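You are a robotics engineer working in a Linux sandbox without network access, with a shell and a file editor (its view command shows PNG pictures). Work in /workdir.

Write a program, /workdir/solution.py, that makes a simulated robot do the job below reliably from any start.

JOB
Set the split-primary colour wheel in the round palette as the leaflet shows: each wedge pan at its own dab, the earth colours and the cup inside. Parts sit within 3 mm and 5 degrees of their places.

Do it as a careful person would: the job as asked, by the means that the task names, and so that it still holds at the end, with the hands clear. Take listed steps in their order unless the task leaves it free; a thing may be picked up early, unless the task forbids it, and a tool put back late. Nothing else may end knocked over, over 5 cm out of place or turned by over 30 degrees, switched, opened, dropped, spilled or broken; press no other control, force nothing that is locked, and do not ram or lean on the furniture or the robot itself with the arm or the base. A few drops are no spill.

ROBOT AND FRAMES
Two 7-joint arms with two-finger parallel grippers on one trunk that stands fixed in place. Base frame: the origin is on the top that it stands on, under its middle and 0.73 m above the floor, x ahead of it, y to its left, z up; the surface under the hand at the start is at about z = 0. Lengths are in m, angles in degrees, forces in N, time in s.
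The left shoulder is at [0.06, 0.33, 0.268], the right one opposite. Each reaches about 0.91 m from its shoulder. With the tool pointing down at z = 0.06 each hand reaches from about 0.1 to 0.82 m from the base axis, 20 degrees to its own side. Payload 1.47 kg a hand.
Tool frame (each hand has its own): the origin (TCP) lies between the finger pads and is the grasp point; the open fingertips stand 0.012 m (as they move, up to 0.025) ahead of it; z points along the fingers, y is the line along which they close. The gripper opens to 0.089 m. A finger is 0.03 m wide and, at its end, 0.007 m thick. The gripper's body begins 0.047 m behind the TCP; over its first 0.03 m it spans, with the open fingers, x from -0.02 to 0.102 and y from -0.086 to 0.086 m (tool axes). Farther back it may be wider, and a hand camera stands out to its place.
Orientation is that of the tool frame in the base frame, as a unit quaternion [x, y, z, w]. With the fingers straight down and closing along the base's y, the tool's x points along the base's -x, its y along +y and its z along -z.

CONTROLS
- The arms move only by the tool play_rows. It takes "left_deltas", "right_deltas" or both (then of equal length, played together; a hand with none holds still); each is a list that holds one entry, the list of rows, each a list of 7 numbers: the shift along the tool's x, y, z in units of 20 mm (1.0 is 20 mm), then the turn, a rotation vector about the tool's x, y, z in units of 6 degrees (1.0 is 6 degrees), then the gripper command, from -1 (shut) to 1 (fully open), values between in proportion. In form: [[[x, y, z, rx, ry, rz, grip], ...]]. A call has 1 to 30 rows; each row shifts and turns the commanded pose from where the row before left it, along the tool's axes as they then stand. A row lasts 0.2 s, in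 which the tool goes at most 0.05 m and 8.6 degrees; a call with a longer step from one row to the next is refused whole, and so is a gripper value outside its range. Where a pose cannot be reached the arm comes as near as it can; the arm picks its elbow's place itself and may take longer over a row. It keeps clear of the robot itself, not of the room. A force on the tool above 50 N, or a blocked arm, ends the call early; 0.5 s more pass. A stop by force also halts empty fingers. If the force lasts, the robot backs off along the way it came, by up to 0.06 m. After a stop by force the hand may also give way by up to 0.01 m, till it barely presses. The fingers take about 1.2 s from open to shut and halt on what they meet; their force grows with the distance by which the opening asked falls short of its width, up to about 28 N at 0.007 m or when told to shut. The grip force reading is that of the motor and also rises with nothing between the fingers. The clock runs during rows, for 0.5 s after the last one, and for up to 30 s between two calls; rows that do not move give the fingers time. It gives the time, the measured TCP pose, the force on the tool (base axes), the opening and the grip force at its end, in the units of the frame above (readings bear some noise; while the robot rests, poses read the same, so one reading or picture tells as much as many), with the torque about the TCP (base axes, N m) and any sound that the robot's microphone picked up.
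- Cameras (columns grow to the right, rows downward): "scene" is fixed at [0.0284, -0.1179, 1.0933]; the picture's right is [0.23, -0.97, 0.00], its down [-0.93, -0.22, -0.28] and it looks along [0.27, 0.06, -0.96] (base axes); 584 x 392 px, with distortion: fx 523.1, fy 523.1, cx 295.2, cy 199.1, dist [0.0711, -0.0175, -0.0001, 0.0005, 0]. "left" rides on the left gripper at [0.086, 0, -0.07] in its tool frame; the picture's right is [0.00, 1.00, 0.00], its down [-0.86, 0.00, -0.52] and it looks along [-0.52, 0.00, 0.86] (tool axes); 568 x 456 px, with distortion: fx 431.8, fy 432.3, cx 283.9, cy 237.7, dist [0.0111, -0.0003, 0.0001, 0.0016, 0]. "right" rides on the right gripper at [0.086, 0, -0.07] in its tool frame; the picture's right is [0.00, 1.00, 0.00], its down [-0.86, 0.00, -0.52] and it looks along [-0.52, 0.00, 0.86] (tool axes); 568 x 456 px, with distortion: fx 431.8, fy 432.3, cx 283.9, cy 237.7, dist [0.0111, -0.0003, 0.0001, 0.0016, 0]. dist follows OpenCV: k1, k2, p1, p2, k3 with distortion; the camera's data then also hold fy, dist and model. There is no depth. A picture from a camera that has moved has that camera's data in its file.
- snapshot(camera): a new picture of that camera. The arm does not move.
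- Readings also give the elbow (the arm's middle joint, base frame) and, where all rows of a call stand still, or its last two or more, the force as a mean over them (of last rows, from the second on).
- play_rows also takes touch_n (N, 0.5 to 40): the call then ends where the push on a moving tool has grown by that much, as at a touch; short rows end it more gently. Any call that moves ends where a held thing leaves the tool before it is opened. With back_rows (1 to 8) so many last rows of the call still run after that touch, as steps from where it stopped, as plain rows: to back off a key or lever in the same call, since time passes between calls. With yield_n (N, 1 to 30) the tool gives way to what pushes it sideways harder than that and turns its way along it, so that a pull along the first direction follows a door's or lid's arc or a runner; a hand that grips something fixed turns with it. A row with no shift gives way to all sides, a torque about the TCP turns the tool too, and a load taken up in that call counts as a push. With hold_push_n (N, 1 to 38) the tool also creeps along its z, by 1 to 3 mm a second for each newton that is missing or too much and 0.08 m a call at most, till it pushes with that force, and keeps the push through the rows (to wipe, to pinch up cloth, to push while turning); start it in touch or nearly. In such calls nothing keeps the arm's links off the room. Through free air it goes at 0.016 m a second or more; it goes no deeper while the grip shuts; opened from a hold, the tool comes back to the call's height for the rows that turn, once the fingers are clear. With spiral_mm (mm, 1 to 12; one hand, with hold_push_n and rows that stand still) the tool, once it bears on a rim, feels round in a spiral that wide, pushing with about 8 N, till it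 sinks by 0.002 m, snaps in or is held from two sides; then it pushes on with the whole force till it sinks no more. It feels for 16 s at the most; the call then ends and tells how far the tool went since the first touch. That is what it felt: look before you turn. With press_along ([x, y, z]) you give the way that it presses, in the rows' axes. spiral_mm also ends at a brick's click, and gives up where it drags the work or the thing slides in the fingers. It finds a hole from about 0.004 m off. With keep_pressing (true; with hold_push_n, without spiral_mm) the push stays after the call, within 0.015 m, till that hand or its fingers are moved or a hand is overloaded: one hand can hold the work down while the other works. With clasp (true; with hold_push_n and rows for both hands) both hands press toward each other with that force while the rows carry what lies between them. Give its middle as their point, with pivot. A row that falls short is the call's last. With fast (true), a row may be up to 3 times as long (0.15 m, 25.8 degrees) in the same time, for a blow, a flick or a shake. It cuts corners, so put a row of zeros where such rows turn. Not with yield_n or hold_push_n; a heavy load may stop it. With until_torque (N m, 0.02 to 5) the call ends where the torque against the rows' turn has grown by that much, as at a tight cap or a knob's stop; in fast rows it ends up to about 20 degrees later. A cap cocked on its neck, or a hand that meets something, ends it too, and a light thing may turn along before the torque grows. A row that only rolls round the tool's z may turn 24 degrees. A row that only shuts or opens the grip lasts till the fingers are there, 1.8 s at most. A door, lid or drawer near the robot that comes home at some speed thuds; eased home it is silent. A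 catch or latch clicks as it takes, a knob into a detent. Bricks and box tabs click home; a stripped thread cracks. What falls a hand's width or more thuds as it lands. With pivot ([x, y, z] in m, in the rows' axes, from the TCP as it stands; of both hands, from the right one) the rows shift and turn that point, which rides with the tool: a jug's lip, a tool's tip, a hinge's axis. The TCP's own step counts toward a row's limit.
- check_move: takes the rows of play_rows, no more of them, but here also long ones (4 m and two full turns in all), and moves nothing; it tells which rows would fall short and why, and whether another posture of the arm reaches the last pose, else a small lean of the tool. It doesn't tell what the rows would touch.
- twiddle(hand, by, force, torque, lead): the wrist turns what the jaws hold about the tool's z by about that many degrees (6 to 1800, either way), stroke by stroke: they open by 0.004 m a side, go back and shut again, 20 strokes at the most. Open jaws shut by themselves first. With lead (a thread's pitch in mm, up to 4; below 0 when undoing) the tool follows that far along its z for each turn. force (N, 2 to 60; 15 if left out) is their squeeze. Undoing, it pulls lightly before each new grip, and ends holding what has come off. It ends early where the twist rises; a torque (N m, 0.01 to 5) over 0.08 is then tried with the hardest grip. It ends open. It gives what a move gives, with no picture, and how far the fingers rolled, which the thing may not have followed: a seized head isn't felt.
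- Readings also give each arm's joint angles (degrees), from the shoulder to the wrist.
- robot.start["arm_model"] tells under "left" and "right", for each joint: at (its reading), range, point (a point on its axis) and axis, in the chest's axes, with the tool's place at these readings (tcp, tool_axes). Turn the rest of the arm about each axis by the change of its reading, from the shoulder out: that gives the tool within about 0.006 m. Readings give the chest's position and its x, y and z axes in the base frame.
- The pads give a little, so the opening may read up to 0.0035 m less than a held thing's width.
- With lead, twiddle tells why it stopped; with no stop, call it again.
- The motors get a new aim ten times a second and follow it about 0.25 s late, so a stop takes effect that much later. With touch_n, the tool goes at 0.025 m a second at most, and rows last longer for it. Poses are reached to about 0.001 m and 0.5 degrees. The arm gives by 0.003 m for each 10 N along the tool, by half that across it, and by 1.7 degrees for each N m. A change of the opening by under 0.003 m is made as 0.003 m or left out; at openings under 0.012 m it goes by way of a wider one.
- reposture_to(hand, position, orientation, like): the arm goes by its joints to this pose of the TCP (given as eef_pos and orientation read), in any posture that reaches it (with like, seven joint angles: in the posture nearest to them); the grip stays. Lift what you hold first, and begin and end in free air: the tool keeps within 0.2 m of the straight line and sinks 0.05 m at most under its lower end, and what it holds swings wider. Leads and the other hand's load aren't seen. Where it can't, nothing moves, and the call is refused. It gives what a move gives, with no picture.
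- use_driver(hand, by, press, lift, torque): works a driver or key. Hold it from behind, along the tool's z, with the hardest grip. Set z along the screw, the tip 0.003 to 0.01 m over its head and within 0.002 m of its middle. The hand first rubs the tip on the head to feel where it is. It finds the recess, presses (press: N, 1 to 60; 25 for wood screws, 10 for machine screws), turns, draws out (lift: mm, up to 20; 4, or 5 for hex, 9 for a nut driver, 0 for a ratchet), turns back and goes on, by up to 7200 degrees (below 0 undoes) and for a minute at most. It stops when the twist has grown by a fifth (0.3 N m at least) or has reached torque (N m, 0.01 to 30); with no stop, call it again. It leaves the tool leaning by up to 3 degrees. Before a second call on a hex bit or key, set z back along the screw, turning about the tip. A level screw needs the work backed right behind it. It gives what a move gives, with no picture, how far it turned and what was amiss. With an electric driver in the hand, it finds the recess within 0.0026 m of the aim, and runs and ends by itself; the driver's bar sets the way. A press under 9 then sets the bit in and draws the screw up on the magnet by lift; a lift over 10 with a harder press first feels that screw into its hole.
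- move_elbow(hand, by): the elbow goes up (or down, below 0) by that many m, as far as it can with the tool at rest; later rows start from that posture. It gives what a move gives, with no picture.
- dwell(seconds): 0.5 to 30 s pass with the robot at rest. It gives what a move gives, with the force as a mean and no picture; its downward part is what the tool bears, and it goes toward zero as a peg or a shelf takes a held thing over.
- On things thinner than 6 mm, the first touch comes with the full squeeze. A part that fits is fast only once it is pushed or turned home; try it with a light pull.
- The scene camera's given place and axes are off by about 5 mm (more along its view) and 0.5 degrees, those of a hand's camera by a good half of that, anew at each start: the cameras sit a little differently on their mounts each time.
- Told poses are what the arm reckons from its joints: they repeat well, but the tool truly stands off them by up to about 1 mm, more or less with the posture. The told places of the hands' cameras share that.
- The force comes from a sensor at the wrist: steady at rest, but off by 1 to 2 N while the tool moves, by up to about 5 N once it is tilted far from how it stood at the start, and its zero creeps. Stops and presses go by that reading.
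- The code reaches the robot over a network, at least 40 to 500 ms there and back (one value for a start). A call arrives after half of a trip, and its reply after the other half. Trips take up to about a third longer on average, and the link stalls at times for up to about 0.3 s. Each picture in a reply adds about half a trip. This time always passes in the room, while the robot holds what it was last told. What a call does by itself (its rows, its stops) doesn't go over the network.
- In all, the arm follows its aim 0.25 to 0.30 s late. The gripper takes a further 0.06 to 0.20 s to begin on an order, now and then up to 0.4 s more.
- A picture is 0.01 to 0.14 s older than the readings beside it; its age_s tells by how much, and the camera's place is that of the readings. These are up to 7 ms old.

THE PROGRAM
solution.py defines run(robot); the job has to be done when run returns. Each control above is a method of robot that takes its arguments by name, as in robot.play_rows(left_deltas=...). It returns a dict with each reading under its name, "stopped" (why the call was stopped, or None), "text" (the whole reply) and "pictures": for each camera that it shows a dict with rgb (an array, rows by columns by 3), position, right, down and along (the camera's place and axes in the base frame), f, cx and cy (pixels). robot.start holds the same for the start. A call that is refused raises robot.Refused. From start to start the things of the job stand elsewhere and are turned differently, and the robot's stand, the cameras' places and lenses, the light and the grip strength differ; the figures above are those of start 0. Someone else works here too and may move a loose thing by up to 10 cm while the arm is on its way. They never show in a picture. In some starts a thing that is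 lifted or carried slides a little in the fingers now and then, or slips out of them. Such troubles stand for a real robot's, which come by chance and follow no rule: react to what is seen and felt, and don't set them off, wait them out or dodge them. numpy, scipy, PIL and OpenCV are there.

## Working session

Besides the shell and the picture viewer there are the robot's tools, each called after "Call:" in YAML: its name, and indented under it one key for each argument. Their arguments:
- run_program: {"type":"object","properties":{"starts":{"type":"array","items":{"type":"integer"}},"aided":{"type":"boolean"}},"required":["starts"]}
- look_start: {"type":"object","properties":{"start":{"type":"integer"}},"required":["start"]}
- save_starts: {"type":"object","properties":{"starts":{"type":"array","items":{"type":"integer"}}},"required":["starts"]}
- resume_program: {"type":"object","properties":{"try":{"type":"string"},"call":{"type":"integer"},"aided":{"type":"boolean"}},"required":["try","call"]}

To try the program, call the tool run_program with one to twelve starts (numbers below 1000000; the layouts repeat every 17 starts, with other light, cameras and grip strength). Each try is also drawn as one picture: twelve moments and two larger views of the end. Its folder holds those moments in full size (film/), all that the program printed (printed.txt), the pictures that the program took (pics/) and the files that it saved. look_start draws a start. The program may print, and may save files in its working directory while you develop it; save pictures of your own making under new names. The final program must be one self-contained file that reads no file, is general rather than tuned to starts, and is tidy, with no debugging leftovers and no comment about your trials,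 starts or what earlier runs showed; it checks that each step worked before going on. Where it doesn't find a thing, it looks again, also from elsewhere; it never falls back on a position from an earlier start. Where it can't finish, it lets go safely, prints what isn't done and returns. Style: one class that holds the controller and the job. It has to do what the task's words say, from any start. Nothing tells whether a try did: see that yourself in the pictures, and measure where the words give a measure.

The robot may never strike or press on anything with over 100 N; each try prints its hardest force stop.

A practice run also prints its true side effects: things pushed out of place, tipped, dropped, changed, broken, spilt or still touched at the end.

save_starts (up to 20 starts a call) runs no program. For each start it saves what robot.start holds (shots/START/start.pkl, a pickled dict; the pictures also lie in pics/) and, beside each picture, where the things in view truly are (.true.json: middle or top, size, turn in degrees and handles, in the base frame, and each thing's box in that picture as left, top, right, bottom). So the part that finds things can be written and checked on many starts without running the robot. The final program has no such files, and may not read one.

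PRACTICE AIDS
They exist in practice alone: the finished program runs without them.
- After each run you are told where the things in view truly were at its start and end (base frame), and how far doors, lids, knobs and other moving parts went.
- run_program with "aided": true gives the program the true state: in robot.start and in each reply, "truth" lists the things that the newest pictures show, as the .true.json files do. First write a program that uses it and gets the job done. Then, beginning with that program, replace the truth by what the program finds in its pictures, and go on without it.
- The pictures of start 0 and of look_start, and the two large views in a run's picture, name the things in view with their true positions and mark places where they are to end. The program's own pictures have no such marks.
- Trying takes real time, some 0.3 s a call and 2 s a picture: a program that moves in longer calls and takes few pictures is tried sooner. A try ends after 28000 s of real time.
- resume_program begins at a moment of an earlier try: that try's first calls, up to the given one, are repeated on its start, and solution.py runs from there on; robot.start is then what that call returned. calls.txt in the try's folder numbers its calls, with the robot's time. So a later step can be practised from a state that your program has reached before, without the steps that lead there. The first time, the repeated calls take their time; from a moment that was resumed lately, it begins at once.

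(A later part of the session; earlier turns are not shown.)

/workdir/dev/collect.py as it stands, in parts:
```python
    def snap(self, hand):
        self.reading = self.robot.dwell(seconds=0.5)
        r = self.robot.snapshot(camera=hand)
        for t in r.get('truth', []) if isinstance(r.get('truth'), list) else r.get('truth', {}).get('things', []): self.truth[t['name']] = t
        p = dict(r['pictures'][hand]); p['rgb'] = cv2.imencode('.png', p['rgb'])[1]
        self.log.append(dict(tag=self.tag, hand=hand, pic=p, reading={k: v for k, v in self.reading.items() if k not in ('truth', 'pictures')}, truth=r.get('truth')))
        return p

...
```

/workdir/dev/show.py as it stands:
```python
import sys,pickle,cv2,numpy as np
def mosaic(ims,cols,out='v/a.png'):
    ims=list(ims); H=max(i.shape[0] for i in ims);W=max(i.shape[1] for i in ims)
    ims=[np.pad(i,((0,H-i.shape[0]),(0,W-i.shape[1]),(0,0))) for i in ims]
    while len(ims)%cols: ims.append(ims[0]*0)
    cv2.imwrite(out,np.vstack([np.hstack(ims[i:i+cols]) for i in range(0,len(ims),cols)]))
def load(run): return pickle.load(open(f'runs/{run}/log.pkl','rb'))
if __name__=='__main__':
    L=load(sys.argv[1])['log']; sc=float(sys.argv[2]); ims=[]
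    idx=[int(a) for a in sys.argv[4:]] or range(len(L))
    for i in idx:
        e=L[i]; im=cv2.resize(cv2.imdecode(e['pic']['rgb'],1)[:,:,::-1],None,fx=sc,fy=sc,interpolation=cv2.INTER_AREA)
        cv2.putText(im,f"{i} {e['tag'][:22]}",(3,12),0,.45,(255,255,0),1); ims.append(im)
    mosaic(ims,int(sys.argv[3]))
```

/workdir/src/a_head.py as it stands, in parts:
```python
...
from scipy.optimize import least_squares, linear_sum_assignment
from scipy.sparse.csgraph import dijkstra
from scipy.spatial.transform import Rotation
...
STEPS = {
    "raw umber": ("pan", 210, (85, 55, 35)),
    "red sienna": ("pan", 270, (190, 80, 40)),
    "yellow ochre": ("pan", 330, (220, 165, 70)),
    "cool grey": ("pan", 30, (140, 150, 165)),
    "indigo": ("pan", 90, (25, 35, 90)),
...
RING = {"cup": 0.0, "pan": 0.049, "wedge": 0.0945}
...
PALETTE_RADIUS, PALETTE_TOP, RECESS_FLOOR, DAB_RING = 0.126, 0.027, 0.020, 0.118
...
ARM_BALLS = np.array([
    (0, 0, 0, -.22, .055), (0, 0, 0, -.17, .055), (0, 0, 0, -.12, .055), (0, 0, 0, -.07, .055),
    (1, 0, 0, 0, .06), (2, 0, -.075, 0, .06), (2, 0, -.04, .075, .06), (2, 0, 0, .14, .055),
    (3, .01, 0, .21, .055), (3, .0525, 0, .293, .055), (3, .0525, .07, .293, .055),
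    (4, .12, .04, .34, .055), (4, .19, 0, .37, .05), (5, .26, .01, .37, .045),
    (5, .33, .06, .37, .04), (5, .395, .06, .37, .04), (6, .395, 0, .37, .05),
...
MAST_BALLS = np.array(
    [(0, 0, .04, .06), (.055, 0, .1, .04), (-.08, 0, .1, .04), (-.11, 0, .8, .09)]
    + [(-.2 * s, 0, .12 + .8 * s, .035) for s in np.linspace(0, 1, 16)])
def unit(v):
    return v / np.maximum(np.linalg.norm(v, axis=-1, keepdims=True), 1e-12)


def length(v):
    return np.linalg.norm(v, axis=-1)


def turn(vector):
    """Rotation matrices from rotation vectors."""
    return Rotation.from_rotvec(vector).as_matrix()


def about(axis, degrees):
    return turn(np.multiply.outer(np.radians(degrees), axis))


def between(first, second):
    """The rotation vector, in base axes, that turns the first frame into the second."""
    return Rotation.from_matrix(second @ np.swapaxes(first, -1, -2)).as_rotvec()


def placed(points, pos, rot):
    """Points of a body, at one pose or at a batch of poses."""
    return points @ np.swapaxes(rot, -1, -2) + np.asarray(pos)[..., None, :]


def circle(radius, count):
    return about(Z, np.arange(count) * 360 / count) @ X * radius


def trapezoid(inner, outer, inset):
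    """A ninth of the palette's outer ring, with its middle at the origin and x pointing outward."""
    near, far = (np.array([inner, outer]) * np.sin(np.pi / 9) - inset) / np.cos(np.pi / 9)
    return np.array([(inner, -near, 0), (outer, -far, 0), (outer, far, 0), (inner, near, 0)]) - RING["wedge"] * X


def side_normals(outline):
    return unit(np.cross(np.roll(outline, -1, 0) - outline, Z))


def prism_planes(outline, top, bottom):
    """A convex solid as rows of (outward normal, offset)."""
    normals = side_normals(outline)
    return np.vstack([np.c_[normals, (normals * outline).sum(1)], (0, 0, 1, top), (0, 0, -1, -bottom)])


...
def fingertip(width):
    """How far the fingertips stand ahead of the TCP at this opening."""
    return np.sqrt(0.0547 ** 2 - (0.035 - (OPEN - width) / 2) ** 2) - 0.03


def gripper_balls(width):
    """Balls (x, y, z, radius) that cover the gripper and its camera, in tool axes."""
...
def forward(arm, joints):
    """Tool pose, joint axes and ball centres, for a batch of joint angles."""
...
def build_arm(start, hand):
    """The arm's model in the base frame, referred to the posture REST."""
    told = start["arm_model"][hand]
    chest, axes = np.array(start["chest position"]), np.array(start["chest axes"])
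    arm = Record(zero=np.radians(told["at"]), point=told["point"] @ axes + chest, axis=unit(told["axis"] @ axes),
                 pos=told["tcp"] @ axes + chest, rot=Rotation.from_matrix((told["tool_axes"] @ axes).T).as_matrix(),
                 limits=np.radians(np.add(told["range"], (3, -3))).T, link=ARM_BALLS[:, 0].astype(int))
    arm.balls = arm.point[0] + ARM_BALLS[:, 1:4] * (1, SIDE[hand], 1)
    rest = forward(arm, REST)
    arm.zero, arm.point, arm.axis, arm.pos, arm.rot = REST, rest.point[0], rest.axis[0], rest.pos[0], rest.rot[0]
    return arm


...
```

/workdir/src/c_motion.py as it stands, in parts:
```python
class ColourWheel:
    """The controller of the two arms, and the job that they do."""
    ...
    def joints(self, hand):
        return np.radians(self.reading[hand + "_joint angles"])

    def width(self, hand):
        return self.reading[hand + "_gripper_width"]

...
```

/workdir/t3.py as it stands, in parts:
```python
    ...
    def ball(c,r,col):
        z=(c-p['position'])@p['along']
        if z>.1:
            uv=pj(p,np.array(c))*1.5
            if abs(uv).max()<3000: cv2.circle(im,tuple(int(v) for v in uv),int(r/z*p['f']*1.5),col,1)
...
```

View /workdir/v/a.png

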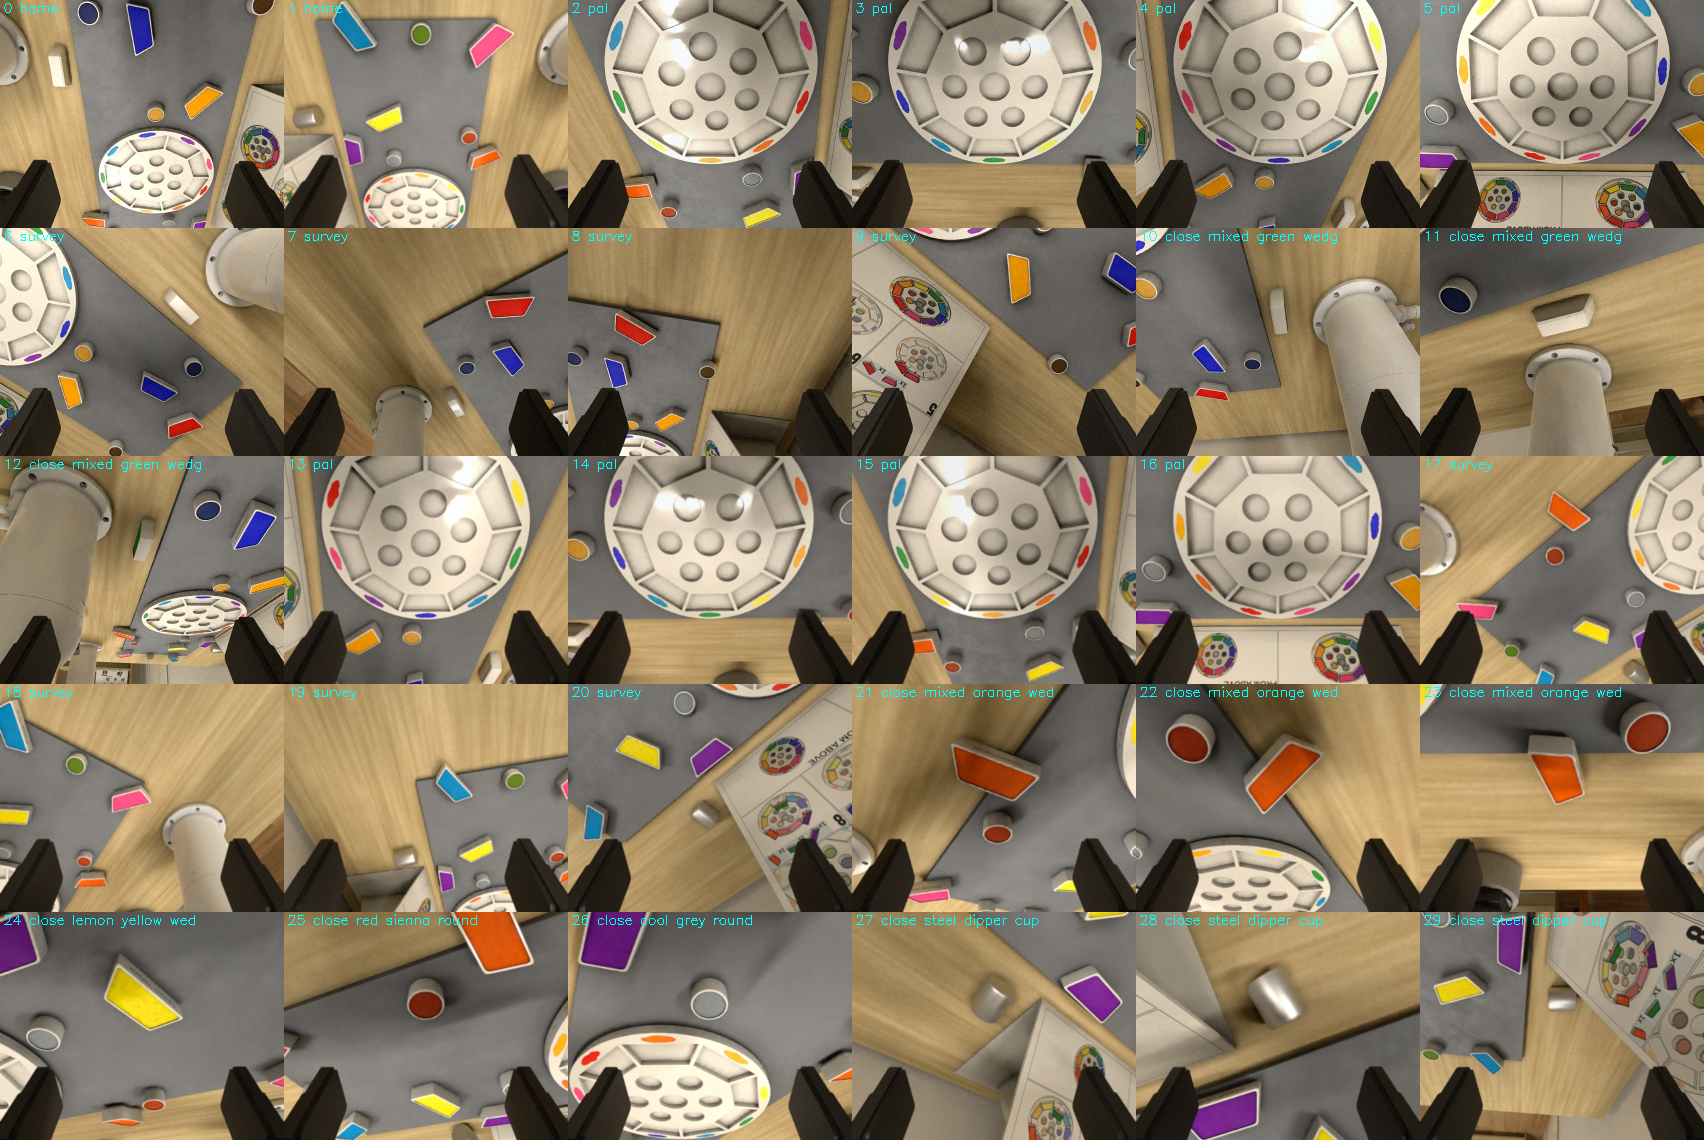

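```bash
cd /workdir && cat > src/b_vision.py <<'E'

def edge_row(first, last, left, right, kind, spacing=0.004):
    """Samples of an edge: point, direction, the normals of the faces on its left and right, length and kind."""
    count = max(1, round(length(last - first) / spacing))
    return [np.r_[first + (last - first) * share, unit(last - first), left, right, length(last - first) / count, kind]
            for share in 0.5 + 0.92 * (np.arange(count) - (count - 1) / 2) / count]


def border(outline, dark_inside, spacing=0.004):
    """Samples of a level outline that has a bright and a dark side."""
    outline = outline[::-1] if dark_inside else outline
    return [row for first, last in zip(outline, np.roll(outline, -1, 0))
            for row in edge_row(first, last, Z, Z, BORDER, spacing)]


def build_shape(kind, outline, inner, height):
    """A pan or the cup: an upright prism with a rim round its top, and the attitudes in which to look for it."""
    rise, normals, is_round = Z * height / 2, side_normals(outline), len(outline) > 4
    rows = border(inner + rise, True)
    for k, normal in enumerate(normals):
        first, last = outline[k], outline[(k + 1) % len(outline)]
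        rows += edge_row(first + rise, last + rise, Z, normal, CREASE)
        rows += edge_row(first - rise, last - rise, normal, -Z, CREASE)
        rows += edge_row(first - rise, first + rise, normals[k - 1], normal, SMOOTH if is_round else CREASE, height / 4)
    tilts = [(0, 0), (0, 180), (90, 90), (270, 90), (-20, 90), (200, 90)] + [(a, 25) for a in range(0, 360, 45)]
    if is_round:
        attitudes = [(0, 0, 0), (0, 0, 180)] + [(yaw, 0, tilt) for tilt, step in ((17, 45), (35, 30), (60, 20), (90, 12))
                                                for yaw in range(0, 360, step)]
    else:
        attitudes = [(yaw, *tilt) for tilt in tilts for yaw in range(0, 360, 10)]
    yaw, hinge, tilt = np.array(attitudes).T
    return Record(kind=kind, is_round=is_round, height=height, edges=np.array(rows),
                  corners=np.vstack([outline + rise, outline - rise]),
                  planes=prism_planes(outline, height / 2, -height / 2),
                  paint=np.array(border(0.6 * inner + rise, True))[:, :3], tilts=tilt,
                  attitudes=about(Z, yaw + hinge) @ about(X, tilt) @ about(Z, -hinge))


def build_palette():
    rows = border(circle(PALETTE_RADIUS, 90), False, 0.01) + border(circle(0.019, 24), True)
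    for kind, bearing, _ in STEPS.values():
        if kind != "cup":
            outline = circle(0.01595, 24) if kind == "pan" else trapezoid(0.0782, 0.1108, 0.0022)
            rows += border((outline + RING[kind] * X) @ about(Z, bearing).T, True, 0.005)
    return Record(kind="palette", edges=np.array(rows))


BORDER, CREASE, SMOOTH = range(3)
SHAPES = {
    "wedge": build_shape("wedge", trapezoid(0.079, 0.11, 0.003), trapezoid(0.0807, 0.1083, 0.0047), 0.02),
    "pan": build_shape("pan", circle(0.0151, 24), circle(0.0133, 24), 0.02),
    "cup": build_shape("cup", circle(0.0181, 24), circle(0.0149, 24), 0.04),
}
PALETTE = build_palette()


def project(view, points):
    pixels = (points - view.pos) @ view.rot @ view.lens.T
    return pixels[..., :2] / np.maximum(pixels[..., 2:], 1e-3)


def sample(image, pixels):
    """The image's values at an array of pixels with two leading axes."""
    return cv2.remap(image, pixels.astype(np.float32), None, cv2.INTER_LINEAR)


def from_above(view, image, corner, step, size):
    """The image laid on a level plane, from a corner on; rows go along x and columns along y."""
    plane = view.lens @ view.rot.T @ np.c_[step * Y, step * X, corner - view.pos]
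    return cv2.warpPerspective(image, plane, size[::-1], flags=cv2.INTER_LINEAR | cv2.WARP_INVERSE_MAP)


def hide(view, solids):
    """The view without what these convex solids, given by their corners, cover."""
    clear = view.clear.copy()
    for corners in solids:
        corners = corners[(corners - view.pos) @ view.rot[:, 2] > 0.02]
        if len(corners):
            cv2.fillConvexPoly(clear, cv2.convexHull(project(view, corners).round().astype(np.int32)), 0)
    return Record(**{**vars(view), "clear": clear})


def hull(part, spare):
    return placed(part.shape.corners + spare * unit(part.shape.corners), part.pos, part.rot)


def visible_edges(shape, pos, rot, eye):
    """The edge samples that an eye sees, for a batch of poses. The face that looks up more is the brighter one."""
    edges = shape.edges
    faces, kind = edges[:, 6:12].reshape(-1, 2, 3), edges[:, 13]
    rays = unit((eye - pos)[:, None] @ rot - edges[:, :3])
    seen = np.einsum("kna,nfa->knf", rays, faces) > np.where(kind == BORDER, 0.25, 0)[:, None]
    owner, index = np.nonzero(seen.any(2) & ~(seen.all(2) & (kind == SMOOTH)))
    light = np.where(seen[owner, index], np.einsum("ma,mfa->mf", rot[owner, 2], faces[index]), -2)
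    signed = (light.max(1) - np.maximum(light.min(1), 0) > 0.45) & (shape.kind != "cup") | (kind[index] == BORDER)
    along = edges[index, 3:6] * (1 - 2 * light.argmax(1))[:, None]
    return Record(owner=owner, signed=signed, kind=kind[index], along=np.einsum("mab,mb->ma", rot[owner], along),
                  points=np.einsum("mab,mb->ma", rot[owner], edges[index, :3]) + pos[owner],
                  weight=edges[index, 12] * length(np.cross(along, rays[owner, index])) * np.where(signed, 1, 0.5))


def match(view, shape, pos, rot, reach):
    """Looks across each visible edge sample for the edge in the picture: how far off it is (m) and how distinct."""
    found = visible_edges(shape, pos, rot, view.pos)
    pixels = project(view, found.points)
    along = unit(project(view, found.points + 1e-4 * found.along) - pixels)
    across = along[:, ::-1] * (-1, 1)
    rays = (found.points - view.pos) @ view.rot
    found.pixel = np.maximum(rays[:, 2], 0.02) / view.lens[0, 0]
    span = 1 + reach / found.pixel.mean()
    steps = np.arange(-int(span) - 1, int(span) + 2)
    line = pixels[:, None] + steps[:, None] * across[:, None]
    du, dv = sample(view.du, line), sample(view.dv, line)
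    fall = -(du * across[:, 0, None, None] + dv * across[:, 1, None, None])
    fall = np.where(found.signed[:, None, None], fall, abs(fall)).clip(0).mean(2)
    stray = abs(du * along[:, 0, None, None] + dv * along[:, 1, None, None]).mean(2)
    merit = ((fall - stray) / (fall + sample(view.grain, line) + 1e-6)).clip(0) * np.exp(-0.4 * (steps / span) ** 2)
    merit = merit[:, 1:-1] * ((fall[:, 1:-1] >= fall[:, :-2]) & (fall[:, 1:-1] > fall[:, 2:]))
    best, rows = merit.argmax(1), np.arange(len(pixels))
    before, peak, after = (fall[rows, best + k] for k in range(3))
    found.offset = (steps[best + 1] + 0.5 * (after - before) / np.maximum(2 * peak - before - after, 1e-6)).clip(
        -span - 1, span + 1) * found.pixel
    found.merit = merit[rows, best]
    found.weight = found.weight * sample(view.clear, line)[:, 1:-1].min(1)
    found.normal = np.c_[across, -(across * rays[:, :2]).sum(1) / np.maximum(rays[:, 2], 0.02)] @ view.rot.T
    return found


def fit(views, shape, pos, rot, reaches=(.004, .003, .002, .0015, .001), spread=(.01, .01, .01, .3, .3, .3)):
    """Moves a batch of poses till the shape's edges lie on the pictures' edges; spread tells how sure they are."""
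    home, count = (pos, rot), len(pos)
    stiffness = np.diag(np.array(spread) ** -2.0) if np.ndim(spread) == 1 else np.linalg.inv(spread)
    for reach in reaches:
        found = [vars(match(view, shape, pos, rot, reach)) for view in views]
        found = Record(**{key: np.concatenate([one[key] for one in found]) for key in found[0]})
        member = 1.0 * (found.owner == np.arange(count)[:, None])
        rates = np.c_[found.normal, np.cross(found.points - pos[found.owner], found.normal)]
        products = (rates[:, :, None] * rates[:, None]).reshape(-1, 36)
        pull = np.c_[home[0] - pos, between(rot, home[1])] @ stiffness
        trust = found.merit ** 2 * found.weight * np.where(found.signed, 1, 0.4) / 0.004 / found.pixel ** 2
        miss, scale = found.offset, 0.5 * found.pixel + 0.25 * reach
        for slack in (3, 1.5, 1, 1):
            weight = member * trust / (1 + (miss / scale / slack) ** 2) ** 2
            information = (weight @ products).reshape(-1, 6, 6) + stiffness
            step = np.linalg.solve(information, (weight @ (rates * found.offset[:, None]) + pull)[..., None])[..., 0]
            miss = found.offset - (rates * step[found.owner]).sum(1)
        pos, rot = pos + step[:, :3], turn(step[:, 3:]) @ rot
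    support = member @ (found.weight * found.merit / (1 + (miss / scale / 1.5) ** 2))
    seen = member @ found.weight
    return [Record(shape=shape, pos=pos[k], rot=rot[k], quality=support[k] / (seen[k] + 0.005),
                   score=(support[k] - 0.3 * seen[k]) / len(views), seen=seen[k],
                   covariance=np.linalg.inv(information[k])) for k in range(count)]


def refit(views, thing, *options):
    return fit(views, thing.shape, thing.pos[None], thing.rot[None], *options)[0]


def slopes_from_above(view, corner, step, size):
    """On a level plane: the bearing in which the picture darkens, how distinctly, and where it is clear."""
    image = cv2.GaussianBlur(from_above(view, view.rgb, corner, step, size), (0, 0), 0.6)
    dx, dy = (-cv2.Sobel(image, -1, k, 1 - k, scale=1 / 8) for k in (0, 1))
    channel = (dx ** 2 + dy ** 2).argmax(2)[..., None]
    dx, dy = (np.take_along_axis(slope, channel, 2)[..., 0] for slope in (dx, dy))
    power = dx ** 2 + dy ** 2
    clear = cv2.erode(from_above(view, view.clear, corner, step, size), np.ones((5, 5)))
    grain = from_above(view, view.grain, corner, step, size)
    return np.arctan2(dy, dx), clear * power / (power + 2 * grain ** 2 + 1e-6), clear


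def search(views, spot, floors, shapes, radius=0.02):
    """Fits of the given shapes to whatever lies near a spot, resting at one of the given heights; best first."""
    half, slide = int(1000 * radius) + 80, 2 * int(500 * radius)
    corner = np.r_[spot[:2] - half / 1000, np.mean(floors) + 0.02]
    windows = []
    for view in views:
        bearing, strength, clear = slopes_from_above(view, corner, 0.001, (2 * half + 1,) * 2)
        maps = np.array([cv2.GaussianBlur(cv2.dilate(strength * np.cos(bearing - k * np.pi / 8).clip(0) ** 8,
                                                     np.ones((3, 3))), (0, 0), 1.2) for k in range(16)])
        maps = (np.concatenate([np.maximum(maps, np.roll(maps, 8, 0)) - 0.1, maps]) - 0.25) * clear
        windows.append(np.lib.stride_tricks.sliding_window_view(maps, (2 * slide + 1,) * 2, (1, 2))[..., ::2, ::2])
    fits = []
    for shape in shapes:
        rot, tilts = np.tile(shape.attitudes, (len(floors), 1, 1)), np.tile(shape.tilts, len(floors))
        heights = np.repeat(floors, len(shape.tilts)) - (rot[:, 2] @ shape.corners.T).min(1)
        pos = spot * (1, 1, 0) + heights[:, None] * Z
        votes = 0
        for view, window in zip(views, windows):
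            seen = visible_edges(shape, pos, rot, view.pos)
            rays = seen.points - view.pos
            cell = ((view.pos + rays * (corner[2] - view.pos[2]) / rays[:, 2:] - corner)[:, :2] * 1000 - slide).round()
            dark = np.cross(rays, seen.along)
            channel = (np.arctan2(dark[:, 1], dark[:, 0]) * 8 / np.pi).round() % 16 + 16 * seen.signed
            keys = np.ravel_multi_index(np.c_[channel, cell].astype(int).T, window.shape[:3], "clip")
            keys, column = np.unique(keys, return_inverse=True)
            votes = votes + (csr_matrix((seen.weight.astype(np.float32), (seen.owner, column)), (len(pos), len(keys)))
                             @ window[np.unravel_index(keys, window.shape[:3])].reshape(len(keys), -1))
        pos[:, :2] += (2 * np.c_[np.divmod(votes.argmax(1), slide + 1)] - slide) / 1000
        order = np.argsort(-votes.max(1))
        picks = np.unique(np.concatenate([order[:3]] + [order[tilts[order] == tilt][:3] for tilt in (0, 90, 180)]))
        fits += fit(views, shape, pos[picks], rot[picks])
    return sorted(fits, key=lambda found: -found.score)


def find_disc(view, near, radius):
    """Where a view shows the palette's bright outline best within some distance of a point, and how well."""
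    step, ring = 0.002, int(PALETTE_RADIUS / 0.002) + 3
    half = int(radius / step) + ring
    corner = np.r_[near[:2] - half * step, PALETTE_TOP]
    bearing, strength, _ = slopes_from_above(view, corner, step, (2 * half + 1,) * 2)
    offsets = np.mgrid[-ring:ring + 1, -ring:ring + 1]
    band = np.exp(-0.5 * (np.hypot(*offsets) - PALETTE_RADIUS / step) ** 2)
    kernels = band / band.sum() * offsets * step / PALETTE_RADIUS
    votes = sum(cv2.filter2D(strength * part(bearing), -1, kernel)
                for part, kernel in zip((np.cos, np.sin), kernels))[ring:-ring, ring:-ring]
    return votes.max(), corner + step * np.r_[np.add(np.unravel_index(votes.argmax(), votes.shape), ring), 0]


def tint(colour):
    """A colour without its brightness."""
    colour = np.asarray(colour, float) + 8
    return colour / colour.sum(-1, keepdims=True) - 1 / 3


def dab_votes(view, centre):
    """For each whole degree that the palette may be turned by, how well its dabs fit the view."""
    pixels = project(view, centre + circle(DAB_RING, 360))[None]
    seen, clear = tint(sample(view.rgb, pixels)[0]), sample(view.clear, pixels)[0]
    wanted = np.zeros((360, 3))
    for kind, bearing, colour in STEPS.values():
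        if kind == "wedge":
            wanted[bearing - 8:bearing + 9] = unit(tint(colour))
    seen = (seen - np.median(seen[clear > 0], 0)) * clear[:, None]
    seen /= length(seen)[:, None] + 0.08
    return np.array([(np.roll(wanted, degrees, 0) * seen).sum() for degrees in range(360)])

E
sed -i 's/^from scipy.sparse.csgraph/from scipy.sparse import csr_matrix\nfrom scipy.sparse.csgraph/' src/a_head.py
cat > src/d_see.py <<'E'

    # ---- pictures

    def snap(self, hand):
        self.reading = self.robot.dwell(seconds=0.5)
        picture = self.robot.snapshot(camera=hand)["pictures"][hand]
        lens = np.array([[picture["f"], 0, picture["cx"] - 0.5],
                         [0, picture.get("fy", picture["f"]), picture["cy"] - 0.5], [0, 0, 1]])
        rgb = np.asarray(picture["rgb"], np.float32)
        maps = cv2.initUndistortRectifyMap(lens, np.array(picture.get("dist", np.zeros(5))), None, lens,
                                           rgb.shape[1::-1], cv2.CV_32FC1)
        rgb = cv2.GaussianBlur(cv2.remap(rgb, *maps, cv2.INTER_LANCZOS4, borderMode=cv2.BORDER_REPLICATE), (0, 0), 0.6)
        axes = Rotation.from_matrix(np.c_[picture["right"], picture["down"], picture["along"]]).as_matrix()
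        view = Record(hand=hand, lens=lens, rgb=rgb, told=(np.array(picture["position"]), axes),
                      du=cv2.Sobel(rgb, -1, 1, 0, scale=1 / 8), dv=cv2.Sobel(rgb, -1, 0, 1, scale=1 / 8),
                      grain=0.8 + 0.012 * cv2.GaussianBlur(rgb.mean(2), (0, 0), 5),
                      clear=np.pad(np.ones(np.subtract(rgb.shape[:2], 8), np.uint8), 4))
        self.correct(view)
        return hide(view, self.own_body(hand))

    def correct(self, view):
        pos, rot = view.told
        view.pos, view.rot = pos + rot @ self.mount[view.hand][:3], rot @ turn(self.mount[view.hand][3:])

    def own_body(self, hand):
        """The parts of the robot that may stand in the way of this hand's camera, as corners of solids."""
        cube = np.mgrid[-1:2:2, 0:2, 0:2].reshape(3, -1).T
        tip = np.array([0, self.width(hand) / 2 - 0.0003, fingertip(self.width(hand)) + 0.001])
        finger = [tip + cube * (.0165, .0085, -.05), tip - 0.01 * Z + cube * (.011, .0145, -.04),
                  tip - 0.034 * Z + cube * (.016, .03, -.03)]
        solids = [placed(box * (1, side, 1), *self.tool(hand)) for box in finger for side in (1, -1)]
        globe = unit(np.mgrid[-2:3, -2:3, -2:3].reshape(3, -1).T)
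        balls = [MAST_BALLS]
        for name, arm in self.arms.items():
            balls.append(np.c_[forward(arm, self.joints(name)).balls[0], ARM_BALLS[:, 4] + 0.003])
            solids.append(np.vstack([circle(0.07, 16) + arm.point[0] * (1, 1, 0) + z * Z for z in (0, 0.02)]))
            if name != hand:
                tool = gripper_balls(self.width(name))
                balls.append(np.c_[placed(tool[:, :3], *self.tool(name)), tool[:, 3] + 0.005])
        return solids + [ball[:3] + ball[3] * globe for ball in np.vstack(balls)]

    # ---- finding the palette

    def see_palette(self, view, near, radius):
        """The palette's pose as one view shows it, or None."""
        votes, centre = find_disc(view, near, radius)
        if votes < 0.1:
            return None
        found = fit([view], PALETTE, centre[None], about(Z, [dab_votes(view, centre).argmax()]),
                    (.006, .005, .004, .003, .002, .001, .0005), (.01, .01, .005, .01, .01, .1))[0]
        return found if found.quality > 0.35 and found.seen > 0.4 else None

    def calibrate(self, sightings):
        """Finds how a hand's camera sits on its mount from (view, palette pose) pairs; gives the palette's pose."""
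        rows = []
        for view, seen in sightings:
            found = match(view, PALETTE, seen.pos[None], seen.rot[None], 0.0005)
            good = (found.merit > 0.3) & (found.weight > 0)
            edge = (found.points + found.normal * (found.offset / length(found.normal) ** 2)[:, None] - view.pos)
            rows.append((view.told, (found.points[good] - seen.pos) @ seen.rot,
                         unit(np.cross(edge, found.along))[good] @ view.rot))

        def misses(x):
            pose = np.r_[x[6:8], PALETTE_TOP], turn(x[8] * Z)
            return np.concatenate([((placed(points, *pose) - pos - rot @ x[:3]) @ rot @ turn(x[3:6]) * normals).sum(1)
                                   for (pos, rot), points, normals in rows]
                                  + [np.repeat(x[:6] * np.repeat([0.02, 0.01], 3), 50)]) * 1000

        view, seen = sightings[0]
        first = np.r_[self.mount[view.hand], seen.pos[:2], between(np.eye(3), seen.rot)[2]]
        best = least_squares(misses, first, loss="soft_l1", f_scale=0.5, x_scale=0.001).x
        self.mount[view.hand] = best[:6]
        return Record(shape=PALETTE, pos=np.r_[best[6:8], PALETTE_TOP], rot=turn(best[8] * Z))
E
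cat > dev/off.py <<'E'
import sys,os,time,glob,types; sys.path.insert(0,'dev')
from show import *
np.set_printoptions(precision=3,suppress=True,linewidth=190)
S=types.ModuleType('S'); src=''.join(open(f).read() for f in sorted(glob.glob('src/*.py'))); open('/tmp/S.py','w').write(src); exec(compile(src,'/tmp/S.py','exec'),S.__dict__)
RUNS=['007_start0','007_start6']+['008_start%d'%i for i in (1,2,8,10,11,13)]
class Fake:
    Refused=KeyError
    def dwell(s,**k): return s.e['reading']
    def snapshot(s,camera): return {'pictures':{camera:dict(s.e['pic'],rgb=cv2.imdecode(s.e['pic']['rgb'],1))}}
def setup(run):
    D=load(run); r=Fake(); r.start=D['start']; s=S.ColourWheel(r); s.D=D; s.truth={t['name']:t for e in D['log'] for t in e['truth'] or []}
    return s
def view(s,i):
    s.robot.e=s.D['log'][i]; v=s.snap(s.robot.e['hand']); v.i=i; v.tag=s.robot.e['tag']; return v
def overlay(v,things,centre=None,half=.05,size=300,dots=True):
    if centre is None: o=np.zeros(2); k=size/568; W,H=size,int(456*k)
    else:
        c=S.project(v,centre); h=half*v.lens[0,0]/S.length(centre-v.pos); o=c-h; k=size/2/h; W=H=size
    im=v.rgb*(0.6+0.4*v.clear[...,None])
    im=cv2.warpAffine(im,np.array([[k,0,-o[0]*k],[0,k,-o[1]*k]]),(W,H),flags=cv2.INTER_CUBIC).clip(0,255).astype('u1')[:,:,::-1].copy()
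    for t in things if dots else []:
        m=S.match(v,t.shape,t.pos[None],t.rot[None],.001)
        for p,q,w in zip(S.project(v,m.points),m.merit,m.weight):
            if w>0: cv2.circle(im,tuple(((p-o)*k*8).round().astype(int)),8,(0,255,0) if q>.35 else (0,0,255),-1,cv2.LINE_AA,3)
    return im
def calib(s,quiet=True):
    L=s.D['log']
    for h in S.HANDS:
        sg=[]
        for i,e in enumerate(L):
            if e['tag']=='pal' and e['hand']==h:
                v=view(s,i); f=s.see_palette(v,s.D['centre'],.05)
                if f: sg.append((v,f))
        s.palette=s.calibrate(sg); out=[]
        for v,f in sg:
            s.correct(v); g=S.refit([v],s.palette,(.002,.001,.0005),(.01,.01,.005,.01,.01,.1)); out.append(((g.pos-s.palette.pos)*1000).round(1))
        if not quiet: print('  ',h,[round(float(f.quality),2) for v,f in sg],s.mount[h][:3]*1e3,np.degrees(s.mount[h][3:]),(s.palette.pos-s.D['centre'])[:2]*1e3,np.degrees(S.between(np.eye(3),s.palette.rot)[2]).round(2),abs(np.array(out)).max(0))
    s.board=S.Record(pos=s.palette.pos*(1,1,0),rot=s.palette.rot)
E
cat > t1.py <<'E'
from dev.off import *
for run in RUNS:
    s=setup(run); t=time.time(); o=[]
    for i in (0,1):
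        v=view(s,i); f=s.see_palette(v,np.array([.35,0,0]),.4); o+=[S.find_disc(v,np.array([.35,0,0]),.4)[0].round(2),f and (f.quality.round(2),f.seen.round(2),(f.pos-s.D['centre'])*1e3)]
    print(run,*o); calib(s,False)
print(time.time()-t)
E
python t1.py | sed 's/np.float64//g'
```

```text
007_start0 0.62 ((0.77), (2.23), array([ 7.127,  1.171, 25.813])) 0.91 ((0.7), (2.79), array([-3.01 ,  1.598, 23.725]))
   left [0.83, 0.82, 0.83, 0.85] [-0.993 -0.039 -0.099] [-0.15  -0.32   0.134] [0.676 0.092] 0.37 [0.1 0.2 0.2]
   right [0.79, 0.78, 0.8, 0.79] [-1.97   0.438 -3.991] [-0.038 -0.115  0.368] [0.087 0.379] -0.16 [0.2 0.2 0.2]
007_start6 0.3 ((0.68), (0.59), array([ 1.993,  2.977, 23.149])) 0.74 ((0.8), (3.03), array([ 2.763, -3.53 , 29.306]))
   left [0.84, 0.82, 0.82, 0.84] [-3.415  1.69  -3.221] [-0.261 -0.035  0.194] [-0.201 -0.864] -0.3 [0.1 0.1 0.2]
   right [0.81, 0.8, 0.81, 0.81] [4.698 2.175 3.353] [ 0.162 -0.193 -0.069] [-0.226 -1.202] -0.05 [0.  0.1 0.4]
008_start1 0.53 ((0.52), (1.6), array([ 0.659,  0.487, 25.807])) 0.82 ((0.81), (2.87), array([-0.744, -1.386, 27.384]))
   left [0.77, 0.77, 0.77, 0.78] [-0.43   0.468 -2.024] [-0.06  -0.07   0.244] [0.71  0.049] -0.31 [0.1 0.2 0.3]
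   right [0.84, 0.84, 0.84, 0.85] [0.508 0.438 1.928] [-0.069 -0.233 -0.08 ] [-0.091 -0.26 ] -0.1 [0.1 0.1 0.3]
008_start2 0.4 ((0.67), (1.04), array([-1.033,  3.03 , 30.602])) 0.83 ((0.8), (2.94), array([ 2.697, -0.296, 28.116]))
   left [0.82, 0.83, 0.83, 0.85] [-2.327  1.051  4.467] [ 0.06   0.7   -0.465] [0.259 1.181] 0.85 [0.2 0.1 0.1]
   right [0.82, 0.82, 0.83, 0.83] [ 3.25  -0.211  0.999] [-0.097 -0.172  0.01 ] [0.172 0.552] -0.13 [0.1 0.2 0.3]
008_start8 0.63 ((0.72), (2.21), array([ 0.87 , -4.754, 22.343])) 0.75 ((0.79), (2.79), array([ 0.842, -3.293, 29.295]))
   left [0.8, 0.81, 0.82, 0.82] [-1.054 -0.331 -7.294] [ 0.15   0.033 -0.315] [0.55  0.002] 0.15 [0.1 0.1 0.1]
   right [0.84, 0.84, 0.84, 0.84] [0.311 0.523 3.767] [-0.14  -0.079  0.212] [0.364 0.   ] -0.27 [0.1 0.2 0.2]
008_start10 0.5 ((0.65), (1.55), array([ 0.019,  0.724, 29.173])) 0.57 ((0.79), (2.85), array([-1.486,  2.766, 32.095]))
   left [0.82, 0.83, 0.83, 0.83] [ 0.71  -0.402  1.839] [0.096 0.114 0.102] [0.747 0.074] 0.02 [0.  0.1 0.2]
   right [0.84, 0.83, 0.84, 0.84] [-2.472 -4.721  3.166] [-0.012  0.002  0.101] [0.569 0.224] -0.15 [0.1 0.1 0.1]
008_start11 0.81 ((0.78), (2.8), array([ 1.002,  1.494, 28.59 ])) 0.62 ((0.65), (2.09), array([-0.032, -1.185, 25.418]))
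   left [0.83, 0.82, 0.84, 0.84] [-0.19  -0.784  2.666] [-0.236 -0.176 -0.207] [-0.001 -0.121] -0.01 [0.1 0.  0.1]
   right [0.79, 0.79, 0.8, 0.8] [ 0.691  1.416 -2.016] [ 0.05  -0.068  0.458] [-0.153  0.207] -0.19 [0.1 0.1 0.1]
008_start13 0.75 ((0.74), (2.8), array([-2.343, -0.763, 30.655])) 0.56 ((0.72), (2.0), array([ 1.531, -1.071, 29.378]))
   left [0.79, 0.78, 0.79, 0.79] [ 2.771 -3.379  3.002] [-0.16   0.016  0.518] [1.155 0.121] -0.17 [0.1 0.2 0.3]
   right [0.82, 0.81, 0.82, 0.83] [-1.047 -0.23   1.246] [0.134 0.098 0.06 ] [ 0.441 -0.772] -0.25 [0.1 0.1 0.1]
0.7332718372344971
```

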